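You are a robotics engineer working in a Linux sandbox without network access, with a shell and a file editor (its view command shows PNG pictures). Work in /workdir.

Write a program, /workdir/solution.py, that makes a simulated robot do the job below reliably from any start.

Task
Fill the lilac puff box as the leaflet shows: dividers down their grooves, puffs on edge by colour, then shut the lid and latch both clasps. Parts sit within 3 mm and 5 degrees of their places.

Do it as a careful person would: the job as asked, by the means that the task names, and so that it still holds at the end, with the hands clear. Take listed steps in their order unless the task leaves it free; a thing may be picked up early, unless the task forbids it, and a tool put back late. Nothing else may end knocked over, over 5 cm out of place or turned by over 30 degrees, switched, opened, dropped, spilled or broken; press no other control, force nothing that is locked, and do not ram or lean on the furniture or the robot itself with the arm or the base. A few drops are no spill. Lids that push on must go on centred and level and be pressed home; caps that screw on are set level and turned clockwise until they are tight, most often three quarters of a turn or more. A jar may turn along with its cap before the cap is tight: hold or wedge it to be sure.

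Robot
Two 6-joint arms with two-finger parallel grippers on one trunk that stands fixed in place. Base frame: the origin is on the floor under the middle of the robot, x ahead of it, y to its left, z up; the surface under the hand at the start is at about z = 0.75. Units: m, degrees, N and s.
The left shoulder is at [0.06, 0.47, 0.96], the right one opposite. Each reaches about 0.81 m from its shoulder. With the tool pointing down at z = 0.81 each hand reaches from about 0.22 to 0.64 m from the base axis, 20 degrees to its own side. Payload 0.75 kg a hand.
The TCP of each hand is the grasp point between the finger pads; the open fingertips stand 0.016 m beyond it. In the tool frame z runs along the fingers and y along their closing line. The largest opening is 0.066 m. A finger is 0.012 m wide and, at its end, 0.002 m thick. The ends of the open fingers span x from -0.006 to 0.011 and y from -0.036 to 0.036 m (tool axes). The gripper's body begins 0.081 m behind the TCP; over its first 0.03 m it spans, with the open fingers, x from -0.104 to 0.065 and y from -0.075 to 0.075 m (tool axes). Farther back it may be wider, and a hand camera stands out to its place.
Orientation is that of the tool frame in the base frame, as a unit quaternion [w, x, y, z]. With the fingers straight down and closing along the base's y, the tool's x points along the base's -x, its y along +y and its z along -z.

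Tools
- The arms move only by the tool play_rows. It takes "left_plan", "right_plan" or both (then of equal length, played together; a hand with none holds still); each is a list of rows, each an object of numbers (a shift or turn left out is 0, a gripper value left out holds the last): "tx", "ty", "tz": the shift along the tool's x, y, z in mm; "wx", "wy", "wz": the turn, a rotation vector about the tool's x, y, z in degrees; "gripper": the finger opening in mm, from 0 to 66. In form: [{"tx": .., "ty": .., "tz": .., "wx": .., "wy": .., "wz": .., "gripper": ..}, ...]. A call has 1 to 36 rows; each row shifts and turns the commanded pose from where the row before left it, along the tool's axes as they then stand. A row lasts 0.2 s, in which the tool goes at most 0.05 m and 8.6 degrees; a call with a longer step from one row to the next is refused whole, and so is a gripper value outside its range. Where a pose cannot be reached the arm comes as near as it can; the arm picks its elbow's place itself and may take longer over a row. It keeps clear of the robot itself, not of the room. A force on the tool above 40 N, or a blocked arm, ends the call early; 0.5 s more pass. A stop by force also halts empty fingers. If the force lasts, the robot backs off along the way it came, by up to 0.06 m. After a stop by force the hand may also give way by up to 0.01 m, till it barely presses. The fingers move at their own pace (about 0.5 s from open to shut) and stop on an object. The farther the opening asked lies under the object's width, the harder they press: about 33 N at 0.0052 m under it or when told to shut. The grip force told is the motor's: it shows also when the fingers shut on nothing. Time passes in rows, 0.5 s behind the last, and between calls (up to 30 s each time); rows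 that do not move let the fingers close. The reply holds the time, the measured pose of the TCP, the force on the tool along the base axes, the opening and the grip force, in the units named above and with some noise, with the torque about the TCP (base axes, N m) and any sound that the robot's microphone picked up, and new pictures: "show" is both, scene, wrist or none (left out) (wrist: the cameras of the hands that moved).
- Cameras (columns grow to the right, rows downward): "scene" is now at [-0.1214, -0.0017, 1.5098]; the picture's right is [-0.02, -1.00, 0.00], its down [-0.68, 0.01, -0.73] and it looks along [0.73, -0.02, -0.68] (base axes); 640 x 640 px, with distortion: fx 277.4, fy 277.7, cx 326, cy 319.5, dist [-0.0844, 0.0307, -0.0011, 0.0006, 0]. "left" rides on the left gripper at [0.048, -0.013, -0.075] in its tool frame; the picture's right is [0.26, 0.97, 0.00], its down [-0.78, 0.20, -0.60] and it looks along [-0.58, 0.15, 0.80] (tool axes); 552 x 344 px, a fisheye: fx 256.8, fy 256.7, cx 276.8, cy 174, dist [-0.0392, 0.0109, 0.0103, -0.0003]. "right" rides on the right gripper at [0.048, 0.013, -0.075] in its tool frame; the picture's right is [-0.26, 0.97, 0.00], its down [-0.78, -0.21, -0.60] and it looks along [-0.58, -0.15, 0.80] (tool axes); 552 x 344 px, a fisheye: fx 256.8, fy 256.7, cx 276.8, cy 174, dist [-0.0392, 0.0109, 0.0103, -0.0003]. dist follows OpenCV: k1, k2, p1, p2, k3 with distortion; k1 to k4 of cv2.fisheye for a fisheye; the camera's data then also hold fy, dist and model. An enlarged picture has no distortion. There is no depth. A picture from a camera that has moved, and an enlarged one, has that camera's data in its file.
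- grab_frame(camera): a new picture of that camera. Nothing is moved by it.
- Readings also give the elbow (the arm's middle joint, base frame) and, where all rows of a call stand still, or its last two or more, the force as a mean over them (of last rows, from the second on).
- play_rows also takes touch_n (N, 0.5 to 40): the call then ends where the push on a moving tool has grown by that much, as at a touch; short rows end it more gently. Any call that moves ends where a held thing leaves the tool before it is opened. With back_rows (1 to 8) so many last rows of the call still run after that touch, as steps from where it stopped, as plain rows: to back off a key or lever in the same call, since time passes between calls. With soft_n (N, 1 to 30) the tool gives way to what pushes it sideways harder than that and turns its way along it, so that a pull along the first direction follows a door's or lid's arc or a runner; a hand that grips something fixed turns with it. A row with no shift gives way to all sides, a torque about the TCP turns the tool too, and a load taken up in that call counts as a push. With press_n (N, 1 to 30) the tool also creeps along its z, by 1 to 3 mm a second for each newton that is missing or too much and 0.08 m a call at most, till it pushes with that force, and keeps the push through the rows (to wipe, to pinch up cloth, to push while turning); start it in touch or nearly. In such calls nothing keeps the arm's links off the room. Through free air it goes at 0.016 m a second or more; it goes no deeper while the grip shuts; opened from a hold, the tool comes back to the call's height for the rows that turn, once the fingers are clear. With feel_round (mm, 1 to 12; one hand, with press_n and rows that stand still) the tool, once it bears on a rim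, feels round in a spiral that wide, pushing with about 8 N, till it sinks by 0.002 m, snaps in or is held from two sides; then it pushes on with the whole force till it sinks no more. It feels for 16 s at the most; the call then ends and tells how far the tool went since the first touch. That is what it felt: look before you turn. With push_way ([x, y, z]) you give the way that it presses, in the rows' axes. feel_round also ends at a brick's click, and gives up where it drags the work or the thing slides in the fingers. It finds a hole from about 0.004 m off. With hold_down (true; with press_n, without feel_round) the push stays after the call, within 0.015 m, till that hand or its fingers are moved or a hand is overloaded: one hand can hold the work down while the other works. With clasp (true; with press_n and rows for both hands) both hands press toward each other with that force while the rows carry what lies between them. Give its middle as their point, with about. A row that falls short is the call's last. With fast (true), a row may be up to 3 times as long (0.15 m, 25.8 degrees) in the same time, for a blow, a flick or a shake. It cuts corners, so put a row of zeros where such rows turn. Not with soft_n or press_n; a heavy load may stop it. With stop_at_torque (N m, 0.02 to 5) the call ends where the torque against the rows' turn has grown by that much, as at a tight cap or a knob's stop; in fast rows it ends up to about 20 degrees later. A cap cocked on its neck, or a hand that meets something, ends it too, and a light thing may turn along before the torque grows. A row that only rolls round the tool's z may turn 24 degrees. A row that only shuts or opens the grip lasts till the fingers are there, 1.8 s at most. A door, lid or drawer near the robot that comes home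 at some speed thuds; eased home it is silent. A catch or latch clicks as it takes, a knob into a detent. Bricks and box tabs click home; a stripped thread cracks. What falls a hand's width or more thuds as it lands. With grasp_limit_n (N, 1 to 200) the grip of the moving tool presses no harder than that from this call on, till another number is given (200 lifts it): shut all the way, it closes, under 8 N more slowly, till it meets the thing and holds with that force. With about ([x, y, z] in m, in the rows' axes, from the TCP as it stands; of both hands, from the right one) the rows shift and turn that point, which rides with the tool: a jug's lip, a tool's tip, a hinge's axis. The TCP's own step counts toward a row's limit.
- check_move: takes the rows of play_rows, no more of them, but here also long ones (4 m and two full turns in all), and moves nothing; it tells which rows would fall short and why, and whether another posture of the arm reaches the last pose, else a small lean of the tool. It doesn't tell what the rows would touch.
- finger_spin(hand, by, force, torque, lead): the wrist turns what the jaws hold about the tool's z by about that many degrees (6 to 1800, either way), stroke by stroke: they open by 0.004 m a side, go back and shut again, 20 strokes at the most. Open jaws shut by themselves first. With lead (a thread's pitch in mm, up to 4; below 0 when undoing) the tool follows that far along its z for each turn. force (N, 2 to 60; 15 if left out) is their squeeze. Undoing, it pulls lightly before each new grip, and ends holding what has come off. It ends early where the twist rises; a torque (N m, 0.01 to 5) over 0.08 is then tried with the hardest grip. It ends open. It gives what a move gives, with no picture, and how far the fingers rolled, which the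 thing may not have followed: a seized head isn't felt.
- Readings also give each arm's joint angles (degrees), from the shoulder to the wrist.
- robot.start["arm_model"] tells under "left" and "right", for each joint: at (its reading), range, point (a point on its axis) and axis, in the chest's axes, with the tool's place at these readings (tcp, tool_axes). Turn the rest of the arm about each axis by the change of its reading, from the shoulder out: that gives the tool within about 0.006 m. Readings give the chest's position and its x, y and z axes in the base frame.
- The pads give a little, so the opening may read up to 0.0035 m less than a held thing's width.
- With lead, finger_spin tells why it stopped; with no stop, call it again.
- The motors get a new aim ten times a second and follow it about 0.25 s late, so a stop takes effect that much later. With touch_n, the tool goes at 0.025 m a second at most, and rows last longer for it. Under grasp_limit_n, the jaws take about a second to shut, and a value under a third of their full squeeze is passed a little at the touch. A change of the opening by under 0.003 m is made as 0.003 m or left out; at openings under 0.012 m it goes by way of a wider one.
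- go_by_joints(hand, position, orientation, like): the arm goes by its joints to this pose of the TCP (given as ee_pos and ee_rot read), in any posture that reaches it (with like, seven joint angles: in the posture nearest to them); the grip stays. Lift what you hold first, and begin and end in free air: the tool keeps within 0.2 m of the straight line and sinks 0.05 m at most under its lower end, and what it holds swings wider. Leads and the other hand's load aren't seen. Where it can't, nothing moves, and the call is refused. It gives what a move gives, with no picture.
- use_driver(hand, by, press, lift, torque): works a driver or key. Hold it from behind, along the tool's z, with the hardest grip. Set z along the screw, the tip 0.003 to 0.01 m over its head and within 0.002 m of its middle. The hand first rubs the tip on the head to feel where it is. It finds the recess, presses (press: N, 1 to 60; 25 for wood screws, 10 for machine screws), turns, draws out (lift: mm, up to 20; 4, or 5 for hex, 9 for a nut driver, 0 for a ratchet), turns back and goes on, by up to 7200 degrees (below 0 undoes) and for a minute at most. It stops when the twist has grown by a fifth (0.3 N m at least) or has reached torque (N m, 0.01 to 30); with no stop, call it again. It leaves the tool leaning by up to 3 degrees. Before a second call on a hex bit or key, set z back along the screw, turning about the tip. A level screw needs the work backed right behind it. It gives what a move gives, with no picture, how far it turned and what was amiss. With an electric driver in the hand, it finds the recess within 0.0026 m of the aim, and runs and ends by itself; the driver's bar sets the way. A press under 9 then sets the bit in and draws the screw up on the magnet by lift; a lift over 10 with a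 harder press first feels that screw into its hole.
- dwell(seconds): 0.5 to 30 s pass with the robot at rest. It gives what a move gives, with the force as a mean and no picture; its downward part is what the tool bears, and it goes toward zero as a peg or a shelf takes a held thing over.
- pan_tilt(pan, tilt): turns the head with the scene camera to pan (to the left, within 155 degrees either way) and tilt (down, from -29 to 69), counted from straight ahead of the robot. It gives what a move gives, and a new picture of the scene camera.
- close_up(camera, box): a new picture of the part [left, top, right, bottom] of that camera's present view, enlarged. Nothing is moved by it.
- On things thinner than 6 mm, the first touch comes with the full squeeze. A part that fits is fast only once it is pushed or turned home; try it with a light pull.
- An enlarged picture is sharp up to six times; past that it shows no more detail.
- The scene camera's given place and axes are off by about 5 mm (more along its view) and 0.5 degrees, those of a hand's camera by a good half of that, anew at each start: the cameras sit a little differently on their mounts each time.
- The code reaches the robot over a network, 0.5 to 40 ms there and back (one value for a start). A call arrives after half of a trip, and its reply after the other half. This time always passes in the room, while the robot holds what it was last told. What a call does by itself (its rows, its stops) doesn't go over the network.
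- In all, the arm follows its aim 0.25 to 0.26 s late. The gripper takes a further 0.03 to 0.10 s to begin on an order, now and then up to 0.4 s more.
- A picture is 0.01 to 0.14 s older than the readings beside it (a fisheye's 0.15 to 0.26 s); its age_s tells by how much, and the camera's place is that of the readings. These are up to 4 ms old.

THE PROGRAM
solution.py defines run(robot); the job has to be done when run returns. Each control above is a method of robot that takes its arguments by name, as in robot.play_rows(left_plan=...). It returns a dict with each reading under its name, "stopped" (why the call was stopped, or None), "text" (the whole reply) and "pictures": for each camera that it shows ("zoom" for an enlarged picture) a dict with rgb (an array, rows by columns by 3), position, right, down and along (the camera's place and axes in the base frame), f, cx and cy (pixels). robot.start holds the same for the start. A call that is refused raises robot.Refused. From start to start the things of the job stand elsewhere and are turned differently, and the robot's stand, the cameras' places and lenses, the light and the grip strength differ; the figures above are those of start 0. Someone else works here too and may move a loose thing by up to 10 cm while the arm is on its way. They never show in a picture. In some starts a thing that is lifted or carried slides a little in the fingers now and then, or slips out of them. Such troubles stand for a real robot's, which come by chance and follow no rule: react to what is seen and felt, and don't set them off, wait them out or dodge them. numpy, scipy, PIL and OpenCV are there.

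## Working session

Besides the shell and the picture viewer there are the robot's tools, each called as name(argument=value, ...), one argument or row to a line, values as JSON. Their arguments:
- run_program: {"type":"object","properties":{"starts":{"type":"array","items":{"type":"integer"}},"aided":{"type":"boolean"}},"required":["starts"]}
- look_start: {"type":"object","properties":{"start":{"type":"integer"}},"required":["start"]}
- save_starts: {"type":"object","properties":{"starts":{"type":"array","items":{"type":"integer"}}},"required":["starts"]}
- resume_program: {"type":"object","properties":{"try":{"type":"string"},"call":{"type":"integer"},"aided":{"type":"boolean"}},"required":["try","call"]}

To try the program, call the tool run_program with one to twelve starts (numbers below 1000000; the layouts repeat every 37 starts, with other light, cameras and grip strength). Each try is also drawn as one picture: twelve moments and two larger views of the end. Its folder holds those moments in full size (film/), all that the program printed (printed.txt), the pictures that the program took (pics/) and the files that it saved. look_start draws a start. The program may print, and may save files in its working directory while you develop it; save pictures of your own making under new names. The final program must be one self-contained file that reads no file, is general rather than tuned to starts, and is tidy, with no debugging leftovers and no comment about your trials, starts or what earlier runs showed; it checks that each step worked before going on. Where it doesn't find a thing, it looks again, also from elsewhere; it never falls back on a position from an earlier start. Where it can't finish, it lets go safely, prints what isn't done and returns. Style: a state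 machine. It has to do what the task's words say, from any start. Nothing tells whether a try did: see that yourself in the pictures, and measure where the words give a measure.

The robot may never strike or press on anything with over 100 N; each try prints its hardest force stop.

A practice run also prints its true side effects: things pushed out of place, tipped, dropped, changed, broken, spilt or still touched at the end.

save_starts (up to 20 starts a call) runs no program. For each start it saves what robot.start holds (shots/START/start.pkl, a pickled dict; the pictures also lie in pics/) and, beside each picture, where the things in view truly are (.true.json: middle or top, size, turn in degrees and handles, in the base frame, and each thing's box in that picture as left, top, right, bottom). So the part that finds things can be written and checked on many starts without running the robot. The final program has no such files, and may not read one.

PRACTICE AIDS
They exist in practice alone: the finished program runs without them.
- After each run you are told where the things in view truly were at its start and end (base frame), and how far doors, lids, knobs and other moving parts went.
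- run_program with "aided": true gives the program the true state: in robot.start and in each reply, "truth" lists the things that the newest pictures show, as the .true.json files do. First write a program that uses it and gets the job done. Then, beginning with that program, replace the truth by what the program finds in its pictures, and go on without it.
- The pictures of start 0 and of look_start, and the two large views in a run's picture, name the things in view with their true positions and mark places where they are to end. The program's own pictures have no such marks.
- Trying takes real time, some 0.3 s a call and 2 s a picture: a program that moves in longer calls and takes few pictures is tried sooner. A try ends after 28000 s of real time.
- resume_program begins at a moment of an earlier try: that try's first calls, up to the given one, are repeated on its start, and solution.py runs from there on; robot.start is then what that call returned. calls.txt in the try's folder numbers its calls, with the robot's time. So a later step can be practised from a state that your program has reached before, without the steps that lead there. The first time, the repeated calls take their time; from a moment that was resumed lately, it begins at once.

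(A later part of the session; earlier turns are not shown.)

```bash
cd /workdir && cat src/arm.py
```

```text
# ---------------------------------------------------------------- one arm

STILL = {'tx': 0.0}
RIM_SQUEEZE = 8


class Trouble(Exception):
    """A step did not work out; the text says what was seen."""


class Strayed(Trouble):
    """A part is not where it should be; place is where it was last known, or where it was laid on purpose."""

    def __init__(self, part, place, how, laid=False):
        super().__init__('the %s %s' % (part.name, how))
        self.part, self.place, self.laid, self.searched = part, place, laid, []


def quaternion_pose(position, q):
    return pose(Rot.from_quat([q[1], q[2], q[3], q[0]]).as_matrix(), position)


def row_of(move):
    values = np.r_[1000 * move[:3, 3], np.degrees(to_vec(move)[3:])]
    return dict(zip(('tx', 'ty', 'tz', 'wx', 'wy', 'wz'), map(float, values)))


def nominal_mount(name):
    s = SIDE[name]
    along = unit([-0.5768, 0.1527 * s, 0.8025])
    right = unit([0.2562 * s, 0.9666, 0.0])
    right = unit(right - along * (right @ along))
    return pose(np.column_stack([right, np.cross(along, right), along]), [0.0483, -0.0128 * s, -0.0742])


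def lead(q, sense):
    """How far the command has to lie ahead of joints that move in the given sense, for weight and friction."""
    load = 1.6 * (UPPER_ARM[0] * np.cos(q[1]) + UPPER_ARM[1] * np.sin(q[1])) + FOREARM * np.sin(q[1] + q[2]) - 0.4
    sag = np.array([0, -0.8 - 1.7 * load, -0.5, 0, -0.05, 0])
    return np.radians(sag + sense * np.array([0.25, 0.53 + load, 0.37, 0.11, 0.08, 0.24]))


def with_lead(goal, start):
    return goal + lead(goal, np.clip((goal - start) / np.radians(0.06), -1, 1))


class Arm:
    """Keeps the commanded joints and the calibration of one arm."""

    def __init__(self, robot, name):
        self.robot, self.name = robot, name
        self.mount = nominal_mount(name)
        self.base, self.offset, self.offsets, self.clicks = np.eye(4), np.zeros(6), {}, 0
        self.cast = self.part = self.held = None
        self.by_rim, self.trust = False, 0.0
        self.lens = View(robot.start['pictures'][name])
        self.read(robot.start)
        self.lose_track()

    def lose_track(self):
        self.command = self.q + lead(self.q, 0)
        self.unsure = np.full(6, np.radians(1.0) ** 2)

    def keep_track(self, start, last):
        """Corrects the reckoned command by where the joints have come to rest; last began the move's final leg."""
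        moved = self.q - last
        stuck = np.abs(moved) < np.radians(0.2)
        ahead = np.clip(self.command - self.q, lead(self.q, -1), lead(self.q, 1))
        ahead = np.where(stuck, ahead, lead(self.q, np.sign(moved)))
        self.unsure += np.radians(0.03) ** 2 + (0.004 * np.abs(self.q - start).max()) ** 2
        gain = self.unsure / (self.unsure + np.radians(np.where(stuck, 0.3, 0.17)) ** 2)
        self.command = self.command + gain * (self.q + ahead - self.command)
        self.unsure *= 1 - gain * ~stuck

    def read(self, reply):
        n = self.name
        self.reply = reply
        self.clicks += 'click' in str(reply.get('heard'))
        self.width, self.squeeze = reply[n + '_gripper_width'], reply[n + '_gripper_force']
        self.force = np.array(reply.get(n + '_mean force', reply[n + '_force']), float)
        q = np.radians(np.array(reply[n + '_joint angles'], float)[[0, 1, 3, 4, 5, 6]])
        q[[0, 3, 5]] *= -SIDE[n]
        turned = quaternion_pose((0, 0, 0), reply[n + '_ee_rot'])

        def misfit(q):
            T = forward(n, q)
            elbow = shoulder(n) + rot('z', np.degrees(q[0])) @ rot('y', np.degrees(q[1])) @ [UPPER_ARM[0], 0, UPPER_ARM[1]]
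            return np.r_[T[:3, 3] - reply[n + '_ee_pos'], elbow - reply[n + '_elbow'], 0.05 * to_vec(inv(turned) @ T)[3:]]

        r, J = slopes(misfit, q)
        self.q = q - np.linalg.solve(J.T @ J + 0.06 ** 2 * np.eye(6), J.T @ r)

    @property
    def tool(self):
        """Where the tool truly is, as far as the pictures have shown."""
        return self.tool_at(self.q)

    def tool_at(self, q):
        return self.base @ forward(self.name, q + self.offset)

    def reach(self, T):
        return wrist_reach(self.name, inv(self.base) @ T)

    def strain(self, *poses):
        return max(strain_of(self.name, inv(self.base) @ T) for T in poses)

    def joints_for(self, T):
        q = inverse(self.name, inv(self.base) @ T)
        if self.reach(T) > 0.603 or np.any(q < JOINT_LOW) or np.any(q > JOINT_HIGH):
            raise Trouble('the %s arm cannot reach %s' % (self.name, T[:3, 3].round(3)))
        return q - self.offset

    def rows_to(self, joints, step, spin=6.0):
        """Rows that lead the command through the given joint angles."""
        rows, q0 = [], self.command
        for q1 in joints:
            n = 1
            while True:
                path = [forward(self.name, q0 + (q1 - q0) * k / n) for k in range(n + 1)]
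                moves = np.array([to_vec(inv(a) @ b) for a, b in zip(path, path[1:])])
                excess = max(np.linalg.norm(moves[:, :3], axis=1).max() / step,
                             np.degrees(np.linalg.norm(moves[:, 3:], axis=1).max()) / spin)
                if excess <= 1:
                    break
                n = max(n + 1, int(n * excess))
            rows += [row_of(from_vec(move)) for move in moves]
            q0 = q1
        return rows

    def send(self, rows, **options):
        """Plays rows; a stop or an emptied grip is a trouble."""
        self.read(self.robot.play_rows(**{self.name + '_plan': rows}, **options))
        stopped = self.reply['stopped']
        if stopped:
            self.recover()
        self.check_hold()
        if stopped:
            raise Trouble('the %s arm was stopped: %s' % (self.name, stopped))

    def wait(self, seconds):
        self.read(self.robot.dwell(seconds=seconds))

    def recover(self):
        self.wait(0.5)
        self.lose_track()

    def check_hold(self):
        if self.part and self.width < (WIDE if self.by_rim else self.part.thinnest):
            part, self.part = self.part, None
            raise Strayed(part, self.tool @ self.held, 'has left the fingers')

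    def play(self, path, step, spin):
        """Leads the joints along a path that begins where they are."""
        commands = [with_lead(path[1], path[0]) - path[1] + path[0]] + [with_lead(b, a) for a, b in zip(path, path[1:])]
        rows = self.rows_to(commands, step, spin) + [STILL] * 2
        for k in range(0, len(rows), 36):
            self.send(rows[k:k + 36])
        if np.abs(self.q - path[-1]).max() > np.radians(15):
            raise Trouble('the %s arm has not followed its path' % self.name)
        self.command = commands[-1]
        self.keep_track(path[0], path[-2])

    def travel(self, *poses):
        """A quick move by the joints through free air, with its middle lifted where it would sag."""
        path = [self.q]
        for goal in map(self.joints_for, poses):
            first, middle, last = (self.tool_at(q) @ TIP for q in (path[-1], (path[-1] + goal) / 2, goal))
            sag = min(first[2, 3], last[2, 3]) - middle[2, 3]
            if sag > 0.005:
                with suppress(Trouble):
                    path.append(self.joints_for(shift(z=sag) @ middle @ inv(TIP)))
            path.append(goal)
        self.play(path, 0.04, 8.0)

    def glide(self, *goals, step=0.01):
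        """A slow move in straight lines."""
        path, start = [self.q], self.tool
        for goal in goals:
            way = to_vec(inv(start) @ goal)
            count = int(np.ceil(max(np.linalg.norm(way[:3]) / 0.025, np.linalg.norm(way[3:]) / 0.1, 1e-3)))
            path += [self.joints_for(start @ from_vec(way * k / count)) for k in range(1, count + 1)]
            start = goal
        self.play(path, step, 4.0)

    def rise(self, height):
        """Takes the fingertips straight up to a height over the table, drawing in where the reach ends."""
        goal = shift(z=TABLE + height - (self.tool @ TIP)[2, 3]) @ self.tool
        if goal[2, 3] > self.tool[2, 3] + 0.005:
            while self.reach(goal) > 0.597:
                goal = pose(p=0.002 * unit(shoulder(self.name) - goal[:3, 3])) @ goal
            self.glide(goal, step=0.02)

    def off_by(self, goal):
        """How far the fingertips, or the part that they hold, are from a goal; height counts less."""
        point = self.held if self.part else TIP
        way = ((self.tool @ point)[:3, 3] - (goal @ point)[:3, 3]) * [1, 1, 0.4]
        return float(np.hypot(np.linalg.norm(way), 0.03 * np.linalg.norm(to_vec(inv(self.tool) @ goal)[3:])))

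    def settle(self, goal, within, tries=4):
        """Closes in on a goal, unless something holds the hand back."""
        for _ in range(tries):
            before = self.off_by(goal)
            if before > within:
                self.glide(goal)
            if self.off_by(goal) > max(0.003, 0.8 * before):
                break

    def short_of(self, goal):
        """How far the fingertips have stayed behind a goal, along their own way."""
        return float((inv(self.tool @ TIP) @ goal @ TIP)[2, 3])

    def ease(self, *rows, **options):
        """Takes the strain off the joints, so that they stay at rest through the rows that follow."""
        eased = self.q + lead(self.q, 0)
        self.send(self.rows_to([eased], 0.04, 8.0) + list(rows), **options)
        self.command = eased

    def grip(self, opening, **options):
        self.ease({'gripper': 1000.0 * opening}, **options)

    def take(self, part, place, thickest=None):
        """Shuts the fingers on the faces of a part that stands at a place; tells whether they hold it, and it alone."""
        thickest = thickest or part.thickest
        self.grip(0.0, grasp_limit_n=200)
        if self.width > thickest:
            self.wait(0.5)
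        if part.thinnest <= self.width <= thickest:
            held = inv(self.tool) @ place
            self.part, self.by_rim = part, False
            self.held = pose(rot('y', np.degrees(np.arctan2(held[0, 2], held[2, 2]))), held[:3, 3] * [1, 0, 1])
            if isinstance(part, Puff):
                part.narrow, part.squash = 1.0, self.width / (2 * PUFF_SHAPE[2])
        return self.part is not None

    def take_by_rim(self, part, place):
        """Shuts the fingers lightly across a part; its held frame then has x along their closing line."""
        self.grip(0.0, grasp_limit_n=RIM_SQUEEZE)
        self.wait(1.5)
        if WIDE < self.width < 0.057:
            held = inv(self.tool) @ place
            axis = unit(held[:3, 1] * [1, 0, 1])
            self.part, self.by_rim = part, True
            self.held = pose(np.column_stack([(0, 1, 0), axis, np.cross((0, 1, 0), axis)]), held[:3, 3] * [1, 0, 1])
            part.narrow = min((self.width + 0.002) / (2 * PUFF_RADIUS), 1.0)
        return self.part is not None

    def release(self, opening):
        self.part = None
        self.grip(opening)

    def picture(self, half=0.95, down=-0.55, right=0.0):
        """An undistorted picture round a direction of the hand's camera."""
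        ends = self.lens.pixels([[right - half, down, 1], [right + half, down, 1]])
        row = np.clip(ends[:, 1].mean(), 8, self.lens.h - 8)
        box = [max(ends[0, 0], 0), row - 6, min(ends[1, 0], self.lens.w), row + 6]
        reply = self.robot.close_up(camera=self.name, box=[int(round(v)) for v in box])
        return View(reply['pictures']['zoom'], self.cast)

    def picture_of(self, T, half):
        x, y, z = (inv(self.tool @ self.mount) @ T)[:3, 3]
        way = np.clip(np.array([y, x]) / max(z, 0.03), -1.2, 1.2)
        aim = np.clip(way, -0.7, 0.7)
        return self.picture(half + np.abs(way - aim).max(), *aim)

    def calibrate(self, view):
        """Finds the camera's place on the hand from the fingertips' outline."""
        def edges(view, T, reach):
            return find_steps(view, -view.grey, T, finger_lines(inv(T)[:3, 3], self.width), reach, 0.08)

        nominal = nominal_mount(self.name)
        fit = Fit(view, edges, lambda x: inv(nominal @ from_vec(x)), np.repeat([0.003, 0.005], 3), 24)
        if fit.share > 0.7:
            self.mount = inv(fit.T)
        return fit.share > 0.7

    def head_for(self, thing):
        """Takes up the joint errors that were last seen at a thing."""
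        self.offset = self.offsets.get(thing.name, self.offset)

    def locate(self, thing, view, wide=False):
        """Fits a thing on the table and this arm's joint errors to a picture; tells whether it fitted.
        The errors turn the hand by some degrees, but hardly shift it: at first sight the base takes up that shift."""
        def base(x):
            return self.base if self.offsets else pose(p=(self.tool - self.tool_at(self.q + x[:6]))[:3, 3] * [1, 1, 0])

        def place(x):
            return inv(base(x) @ forward(self.name, self.q + self.offset + x[:6]) @ self.mount) @ thing.pose @ planar(x[6:])

        doubt = (0.15, 0.5) if thing.name in self.offsets else (0.3, 1.2) if self.offsets else (0.3, 3.0)
        sigma = np.r_[np.radians(np.repeat(doubt, 3)), (0.012, 0.012, 0.04) if wide else (0.003, 0.003, 0.01)]
        start = search(view, thing, place, sigma, 4000)[0] if wide else None
        fit = Fit(view, thing.edges, place, sigma, np.ceil((0.13 if wide else 0.08) * view.f[0]), start)
        if fit.share < (0.45 if wide else 0.38) or fit.count < (40 if wide else 20):
            return False
        if self.cast is None:
            self.cast = view.white
        self.base = base(fit.x)
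        self.offset = self.offsets[thing.name] = self.offset + fit.x[:6]
        thing.pose = thing.pose @ planar(fit.x[6:])
        if isinstance(thing, Box):
            view.box = fit.T
        return True

    def inspect(self, view):
        """Fits the pose of the held part to a picture; trust is then 1, or else the share of it that showed as expected."""
        part, self.trust = self.part, 0.0
        pads = pose(p=inv(self.held)[:3, 3] * [1, 0, 1]) @ shift(z=-0.009)
        for scale, share in ((1, 0.6), (3.5, 0.66)):
            fit = Fit(view, part.edges, lambda x: inv(self.mount) @ self.held @ pads @ form(part, x) @ inv(pads),
                      part.play * scale, np.ceil(0.04 * scale * view.f[0]))
            self.trust = self.trust or fit.share * min(fit.count / 16, 1)
            if fit.share >= share and fit.count >= 15:
                self.held = self.held @ pads @ from_vec(fit.x) @ inv(pads)
                part.play, self.trust = part.later_play, 1.0
                break

    def spot(self, part, guesses, view, sigma, wide=None):
        """The pose of a part that fits a picture best, sought near some guesses, or as wide round them; or None."""
        seen = inv(self.tool @ self.mount)
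        if wide is not None:
            guesses = roam(view, seen, part, guesses, wide)
        best, most = None, 0.45
        for guess in guesses:
            fit = Fit(view, part.edges, lambda x: seen @ guess @ form(part, x), sigma,
                      np.ceil(2.5 * sigma[:3].max() / max((seen @ guess)[2, 3], 0.05) * view.f[0] + 3))
            if fit.share > most and fit.count >= 15:
                best, most = guess @ from_vec(fit.x), fit.share
        return best
```

```bash
cd /workdir && sed -n 1,450p src/job.py
```

```text
# ---------------------------------------------------------------- the job

CRUISE = 0.125
TILTS = range(0, 45, 4)
DIVIDER_GRIP = 0.009
PUFF_GRIP = 0.018
TRAY_RIBBON = -95.0
MEETING_TILTS = (78, -25)
LOOSE = np.r_[0.003, 0.003, 0.002, np.radians([2, 0.01, 3]), 0.05]
SEATED = np.r_[0.004, 0.002, 0.0004, np.radians([2, 0.01, 2]), 0.05]
OFFERED = np.r_[0.013, 0.013, 0.009, np.radians([1.5, 0.01, 4])]
OFFERED_ANYHOW = np.r_[0.013, 0.013, 0.013, np.radians([5, 0.01, 5])]
FALLEN = np.r_[0.003, 0.003, 0.003, np.radians([5, 0.01, 5]), 0.03]
ANYHOW = np.r_[0.015, 0.015, 0.005, np.radians([15, 0.01, 15])]
NEARLY = np.r_[0.008, 0.008, 0.004, np.radians([5, 0.01, 5])]
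SEEN_NEARER = 0.001
SIGHT_SLOPE = 0.75
PUFF_TOLERANCE = 0.0017
LONE_PUFF = 0.0115
STRADDLE = 0.062


class Stuck(Exception):
    """A step has failed too often to go on."""


def raised(T, height):
    """A frame moved straight up or down to a height over the table."""
    return shift(z=TABLE + height - T[2, 3]) @ T


def pinch(P, tilt):
    """The tool pose that holds a puff at P by the top of its faces."""
    return hand_at(P @ shift(z=PUFF_GRIP), tilt)


def effort(arm, tilt, *frames, liked=5):
    """How awkward it is for an arm to work at and above frames with its wrist tilted toward the robot."""
    poses = [hand_at(raised(T, height), tilt) for T in frames for height in (0.04, CRUISE)]
    return ((tilt - liked) / 8) ** 2 + 1000 * arm.strain(*poses)


def easiest(arms, *frames):
    """The arm and the tilt that serve some frames best."""
    return min(product(arms, TILTS), key=lambda way: effort(*way, *frames))


def straddle(B, k, arm, lean, x, z):
    """The tool pose with one fingertip at x and z before a clasp of a box at B, and the other over its lid."""
    side = SIDE[arm.name]
    return hand_at(B @ shift(x, CLASPS[k] + 0.003 * side, z) @ turn('y', -18) @ shift(STRADDLE / 2) @ turn('z', -90 * side), lean)


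def latching(arms, B, k):
    """The least effort of latching a clasp of a box at B, with its arm and lean."""
    ways = [(lean / 10 + 1000 * arm.strain(straddle(B, k, arm, lean, -0.069, 0.116), straddle(B, k, arm, lean, -0.065, 0.047)),
             arm, lean) for arm in (arms if k == 0 else arms[::-1]) for lean in (10, 20, 30, 40)]
    return min(ways, key=lambda way: way[0])


def sighted(eye, T, height):
    """A frame slid along the line of sight to a height over the table."""
    return pose(T[:3, :3], eye + (T[:3, 3] - eye) * (TABLE + height - eye[2]) / (T[2, 3] - eye[2]))


def off_flat(ribbon):
    """The turn about its axis by which a puff misses standing on a flat of its rim."""
    return ribbon % FACET - FACET / 2


class Job:
    """The states are methods, each of which returns the next one."""

    def __init__(self, robot):
        self.robot = robot
        self.arms = self.left, self.right = Arm(robot, 'left'), Arm(robot, 'right')
        self.box, self.rack, self.tray = Box(), Rack(), Tray()
        self.arm, self.goal = self.left, None
        self.strays, self.doubts, self.first_scene, self.surveyed = [], set(), None, False
        self.attempts = Counter()

    def run(self):
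        state = self.begin
        while state:
            try:
                state = state()
            except Stuck as stuck:
                print('Giving up:', stuck)
                state = self.finish
            except (Trouble, self.robot.Refused) as trouble:
                state = self.note(trouble)

    def note(self, trouble):
        print('Trouble:', trouble)
        self.attempts['trouble'] += 1
        if isinstance(trouble, Strayed):
            self.strays.insert(0, trouble)
            self.doubt_puffs(trouble.place, 0.09)
        else:
            self.surveyed = False
        return self.regroup if self.attempts['trouble'] <= 25 else self.finish

    def spend(self, step, limit):
        """Counts an attempt at a step."""
        self.attempts[step] += 1
        if self.attempts[step] > limit:
            raise Stuck('%s has failed %d times' % (step, limit))
        return self.attempts[step]

    # ------------------------------------------------------------ getting about and looking

    def other(self, arm):
        return self.left if arm is self.right else self.right

    def park(self, arm, far=False):
        rest = shift(0.25, 0.55 * SIDE[arm.name], 1.02) if far else shift(0.3, 0.4 * SIDE[arm.name], 1.0)
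        if arm.tool[1, 3] * SIDE[arm.name] < abs(rest[1, 3]) - 0.03 or arm.tool[2, 3] < 0.95:
            arm.rise(CRUISE)
            arm.travel(rest @ DOWN)

    def use(self, arm):
        """Makes an arm the working one and takes the other out of its way."""
        self.arm = arm
        self.park(self.other(arm))
        return arm

    def look(self, thing, half=0.95, needed=True):
        """Updates where a thing and the held part are; returns the picture."""
        view = self.arm.picture(half)
        if not self.arm.locate(thing, view) and needed:
            raise Trouble('the %s is not where it was' % thing.name)
        if self.arm.part:
            self.arm.inspect(view)
        return view

    def approach(self, thing, goal):
        """Brings the hand over a thing, to the tool pose goal(), and looks."""
        arm = self.arm
        arm.rise(CRUISE)
        arm.head_for(thing)
        if thing.name in arm.offsets:
            arm.travel(goal())
            with suppress(Trouble):
                return self.look(thing)
        self.overlook(thing)
        arm.travel(goal())
        return self.look(thing)

    def head_picture(self, turn_no):
        """A picture of the table with both arms out of the way, from one of three angles."""
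        for arm in self.arms:
            self.park(arm, far=True)
        pan, tilt = [(0, 52), (8, 47), (-8, 56)][turn_no % 3]
        scene = View(self.robot.pan_tilt(pan=pan, tilt=tilt)['pictures']['scene'])
        uv = np.clip(scene.project(corners_of((0.2, 0.75), (-0.55, 0.62), (0.78,))), 0, scene.w - 1)
        return View(self.robot.close_up(camera='scene', box=[int(k) for k in (*uv.min(0), *uv.max(0))])['pictures']['zoom'])

    def overlook(self, thing):
        """Finds a thing afresh from high above it."""
        arm, above = self.arm, thing.pose @ shift(z=0.22)
        inward = unit((shoulder(arm.name) - above[:3, 3]) * [1, 1, 0])
        poses = [hand_at(pose(p=d * inward) @ above, tilt) for d in np.arange(0, 0.2, 0.01) for tilt in (10, 0)]
        arm.rise(CRUISE)
        arm.travel(min(poses, key=lambda T: arm.strain(T)))
        view = arm.picture(1.0, -0.3)
        if not arm.locate(thing, view, wide=True):
            raise Trouble('the %s does not show from above' % thing.name)
        if thing is self.tray and not thing.colours:
            thing.sort_colours(view, arm.tool @ arm.mount)

    # ------------------------------------------------------------ states: beginning, choosing and ending

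    def begin(self):
        for arm in self.arms:
            if not arm.calibrate(arm.lens):
                arm.calibrate(View(self.robot.grab_frame(camera=arm.name)['pictures'][arm.name]))
        return self.survey

    def regroup(self):
        """After a trouble: sees what the hands still hold, and frees an empty one from what it may touch."""
        for arm in self.arms:
            arm.recover()
            arm.check_hold()
        for arm in self.arms:
            tips = arm.tool @ TIP
            if tips[2, 3] < TABLE + 0.08:
                self.doubt_puffs(tips, 0.03)
            if not arm.part and arm.squeeze > 2:
                arm.grip(0.066 if arm.width > WIDE else arm.width + 0.01)
            if not arm.part and np.linalg.norm((tips - self.other(arm).tool @ TIP)[:3, 3]) < 0.1:
                arm.glide(arm.tool @ shift(z=-0.07))
        return self.choose

    def survey(self):
        """Finds the things on the table with the head camera; after a trouble, from another angle each time."""
        scene, things = self.head_picture(self.attempts['trouble']), [self.tray, self.box, self.rack]
        self.first_scene = self.first_scene or scene
        for n, thing in enumerate(things):
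            found = find_on_table(scene, thing, things[:n])
            if found is not None and (thing.pose is None or apart(found, thing.pose) > 0.02):
                thing.pose = thing.home = found
                for arm in self.arms:
                    arm.offsets.pop(thing.name, None)
            if thing.pose is None:
                raise Trouble('the %s does not show in the head camera' % thing.name)
        self.surveyed = True
        return self.choose

    def choose(self):
        """Picks the next step of the leaflet."""
        box = self.box
        if not self.surveyed:
            return self.survey
        for arm in self.arms:
            if arm.part:
                self.arm = arm
                return self.seat_divider if isinstance(arm.part, Divider) else self.carry_puff
        self.strays.sort(key=lambda stray: stray.laid)
        if self.strays and not self.strays[0].laid:
            return self.find_stray
        if self.doubts:
            return self.check_puffs
        if len(box.dividers) < len(GROOVES):
            return self.fetch_divider
        if not box.puffs and not self.attempts['room']:
            return self.make_room
        if self.misplaced():
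            return self.lift_misplaced
        if self.strays:
            return self.find_stray
        if len(box.puffs) < len(PLACES):
            return self.fetch_puff
        if box.lid:
            return self.shut_lid
        return self.latch if len(box.latched) < len(CLASPS) else self.finish

    def finish(self):
        """Puts back what a hand still holds, takes the hands clear and tells what is left."""
        for arm in self.arms:
            with suppress(Trouble, self.robot.Refused):
                arm.recover()
                if arm.part:
                    self.put_back(self.use(arm))
            with suppress(Trouble, self.robot.Refused):
                arm.recover()
                self.park(arm)
        box = self.box
        seated = [k for k, T in box.puffs.items() if k not in self.doubts and np.linalg.norm(T[:2, 3]) < 0.003]
        left = {'dividers to set in': len(GROOVES) - len(box.dividers), 'puffs to set in place': len(PLACES) - len(seated),
                'lid to shut': int(box.lid > 0), 'clasps to latch': len(CLASPS) - len(box.latched)}
        undone = ', '.join('%d %s' % (count, what) for what, count in left.items() if count)
        print('Not done: ' + undone if undone else 'Done: the box is filled, shut and latched.')

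    def put_back(self, arm):
        """Sets the held part down over a free slot of the arm's own stand; returns where."""
        stand = self.rack if arm is self.left else self.tray

        def above(way, height):
            return stand.pose @ shift(*stand.slots[way[0]]) @ shift(z=height) @ turn('y', way[1]) @ inv(arm.held)

        def cost(way):
            free = min([0.07] + [apart(above(way, 0) @ arm.held, stray.place) for stray in self.strays])
            return arm.strain(above(way, 0.015), above(way, 0.08)) - free + 1e-5 * abs(way[1]) + (way[0] in stand.full)

        way = min(product(range(len(stand.slots)), (0, -FACET, FACET) if isinstance(arm.part, Puff) else (0,)), key=cost)
        self.approach(stand, lambda: above(way, 0.08))
        arm.glide(above(way, 0.015))
        arm.settle(above(way, 0.015), 0.0015, 2)
        arm.release(min(arm.width + 0.016, 0.066))
        return arm.tool @ arm.held

    # ------------------------------------------------------------ states: dividers

    def groove(self, k):
        return self.box.pose @ shift(0, GROOVES[k], SEAT_HEIGHT)

    def divider_grip(self, arm, source, k):
        """The least effort of moving a divider into a groove, with its tilt and how far off the middle it grips."""
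        return min((effort(arm, tilt, source @ shift(-back), self.groove(k) @ shift(-back), liked=12) + 250 * back, tilt, back)
                   for tilt in TILTS for back in (0, 0.015))

    def fetch_divider(self):
        """Fills the grooves from the right; one that the left arm can't reach well is served by way of a nearer one."""
        box, rack = self.box, self.rack
        k = max(set(range(len(GROOVES))) - box.dividers)
        if box.name not in self.left.offsets:
            self.use(self.left)
            self.overlook(box)
        slot = max(rack.full)

        def cost(j):
            onward = 1 + self.divider_grip(self.right, self.groove(j), k)[0] if j < k else 0
            return onward + (j not in box.dividers) * (1 + self.divider_grip(self.left, rack.pose @ shift(*rack.slots[slot]), j)[0])

        j = min(range(k, -1, -1), key=cost)
        if j in box.dividers:
            self.use(self.right)
            self.pull_divider(box, shift(0, GROOVES[j], SEAT_HEIGHT), k)
            box.dividers.discard(j)
        else:
            self.use(self.left)
            self.pull_divider(rack, shift(*rack.slots[slot]), j)
            rack.full.discard(slot)
        return self.seat_divider

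    def pull_divider(self, thing, slot, k):
        arm, self.goal = self.arm, k
        tilt, back = self.divider_grip(arm, thing.pose @ slot, k)[1:]

        def above(height):
            return hand_at(thing.pose @ slot @ shift(-back, 0, DIVIDER_GRIP + height), tilt)

        arm.grip(0.016)
        self.approach(thing, lambda: above(0.08))
        arm.glide(above(0.032), step=0.02)
        self.look(thing)
        arm.settle(above(0.032), 0.002)
        arm.glide(above(0.0))
        arm.settle(above(0.0), 0.0012)
        if not arm.take(Divider(), thing.pose @ slot):
            arm.grip(0.016)
            raise Trouble('the fingers shut on no divider in the %s' % thing.name)

    def seat_divider(self):
        """The near corner dips in first and draws the box along, so that the far one clears the far rim."""
        arm, box, k = self.use(self.arm), self.box, self.goal
        self.spend('setting in divider %d' % k, 8)

        def corner_at(x, z, dip=0):
            corner = box.pose @ shift(x, GROOVES[k], z) @ turn('y', -dip)
            return corner @ shift(Divider.half[0], 0, Divider.half[2]) @ inv(arm.held)

        self.approach(box, lambda: corner_at(-0.042, 0.082, 7))
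        arm.glide(corner_at(-0.0425, 0.063, 7))
        self.look(box, 0.7)
        arm.settle(corner_at(-0.0425, 0.063, 7), 0.0009)
        arm.glide(corner_at(-0.0448, 0.056, 7), corner_at(-0.0492, 0.0505, 7), step=0.003)
        arm.settle(corner_at(-0.0494, 0.0505, 7), 0.0018, 2)
        log('    drawn', fmt(inv(corner_at(-0.0494, 0.0505, 7) @ arm.held) @ arm.tool @ arm.held))
        arm.glide(corner_at(-0.0494, 0.045, 2.5), step=0.003)
        self.look(box, 0.7, needed=False)
        ends = apply(inv(self.groove(k)) @ arm.tool @ arm.held, corners_of((-0.045, 0.045), (0,), (-Divider.half[2],)))
        log('    ends', ends.ravel() * 1000)
        if arm.trust > 0.38 and np.all(np.abs(ends[:, :2]) < (0.0477, 0.0033)) and ends[:, 2].max() < 0.054 - SEAT_HEIGHT:
            arm.glide(corner_at(-0.0465, 0.035), corner_at(-0.0452, 0.008), step=0.008)
            log('    depth', fmt(inv(self.groove(k)) @ arm.tool @ arm.held))
            if (inv(self.groove(k)) @ arm.tool @ arm.held)[2, 3] < 0.014:
                arm.release(0.012)
                return self.check_divider
        arm.rise(CRUISE)
        return self.seat_divider

    def check_divider(self):
        arm, box, k = self.arm, self.box, self.goal
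        box.dividers.add(k)
        arm.rise(0.085)
        arm.glide(pose(p=0.06 * SIDE[arm.name] * box.pose[:3, 1]) @ arm.tool, step=0.02)
        offset = box.divider_offset(self.look(box), arm.tool @ arm.mount, k)
        log('    seated', k, offset)
        if offset is None or offset > 0.0034:
            box.dividers.discard(k)
            raise Strayed(Divider(), self.groove(k), 'does not show in its groove')
        return self.choose

    def make_room(self):
        """Slides the box a little by its middle divider, if its clasps lie too near the robot for a hand to get at."""
        box, k = self.box, len(GROOVES) // 2
        self.attempts['room'] += 1

        def cost(B):
            latches = [latching(self.arms, shift(-0.005) @ B, j)[0] for j in range(len(CLASPS))]
            return max(latches) + 6 * (B is not box.pose) + 50 * np.linalg.norm((B - box.pose)[:3, 3])

        goal = min([box.pose] + [shift(d) @ box.home for d in (0.02, 0.03, 0.04)], key=cost)
        if goal is box.pose:
            return self.choose
        log('ROOM', fmt(inv(box.pose) @ goal), cost(box.pose), cost(goal))
        arm = self.use(easiest(self.arms, self.groove(k), goal)[0])
        self.pull_divider(box, shift(0, GROOVES[k], SEAT_HEIGHT), k)
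        arm.glide(shift(z=0.002) @ goal @ inv(box.pose) @ arm.tool, step=0.004)
        moved = arm.tool @ arm.held @ shift(0, -GROOVES[k])
        box.pose = flat_pose(*moved[:2, 3], TABLE, yaw_of(moved))
        arm.release(0.012)
        return self.check_divider

    # ------------------------------------------------------------ states: puffs

    def place(self, k):
        """Where a puff shows to the hands' cameras when it stands in its place."""
        return self.box.pose @ shift(-SEEN_NEARER, 0.995 * PLACES[k][1] - 0.0002, SEAT_HEIGHT)

    def placer(self, k):
        """The arm that sets a puff in; the right one spares the hand-over."""
        costs = {arm: min(effort(arm, tilt, self.place(k)) for tilt in TILTS) for arm in self.arms}
        return self.right if costs[self.right] < costs[self.left] + 3.6 else self.left

    def free_places(self, colour=None):
        """The free places, of one colour if asked, in the order in which they are filled."""
        free = [k for k in range(len(PLACES)) if k not in self.box.puffs and colour in (None, PLACES[k][0])]
        return sorted(free, key=lambda k: (k // 2, k % 2 != (self.placer(k | 1) is self.left)))

    def known_puffs(self):
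        """The colours and poses of the puffs that stand in the tray or in the box, or wait their turn beside them."""
        tray = self.tray
        known = [(tray.colours and tray.colours[j], tray.pose @ shift(*tray.slots[j])) for j in tray.full]
        known += [(stray.part.colour, stray.place) for stray in self.strays[1:] if stray.laid]
        return known + [(PLACES[k][0], self.place(k) @ T) for k, T in self.box.puffs.items()]

    def doubt_puffs(self, place, reach):
        self.doubts |= {k for k in self.box.puffs if apart(self.place(k), place) < reach}

    def fetch_puff(self):
        """Takes a puff so turned in the fingers that it will come down on a flat of its rim."""
        arm, tray = self.use(self.right), self.tray
        arm.grip(0.028)
        if not tray.colours:
            self.overlook(tray)
        k = self.free_places()[0]
        slot = min(j for j in tray.full if tray.colours[j] == PLACES[k][0])
        puff, placer = Puff(PLACES[k][0]), self.placer(k)
        direct = placer is arm
        lag = -off_flat(TRAY_RIBBON - (0 if direct else MEETING_TILTS[0] - MEETING_TILTS[1] - 3.5))

        def place():
            return tray.pose @ shift(*tray.slots[slot])

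        ways = [(later + lag + n * FACET, later) for later in range(0, 45, 2) for n in (-2, -1, 0, 1)]
        tilt, later = min((way for way in ways if -10 < way[0] < 45),
                          key=lambda way: effort(arm, way[0], place()) + 2 * effort(placer, way[1], self.place(k)))
        turned = turn('y', later * direct - tilt)

        def above(P, height):
            return shift(z=height) @ pinch(P @ turned, later * direct)

        self.approach(tray, lambda: above(place(), 0.07))
        arm.glide(above(place(), 0.025), step=0.02)
        view = self.look(tray)
        seen = arm.spot(puff, [place()], view, SEATED)
        if seen is None:
            tray.full.discard(slot)
            raise Strayed(puff, place(), 'does not show in its slot')
        P = pose(place()[:3, :3], seen[:3, 3])
        arm.glide(above(P, 0.0))
        arm.settle(above(P, 0.0), 0.0015)
        tray.full.discard(slot)
        if not arm.take(puff, P @ turned):
            arm.grip(0.028)
            raise Strayed(puff, place(), 'was missed by the fingers')
        self.goal, puff.placer, puff.tilt = k, placer.name, later
```

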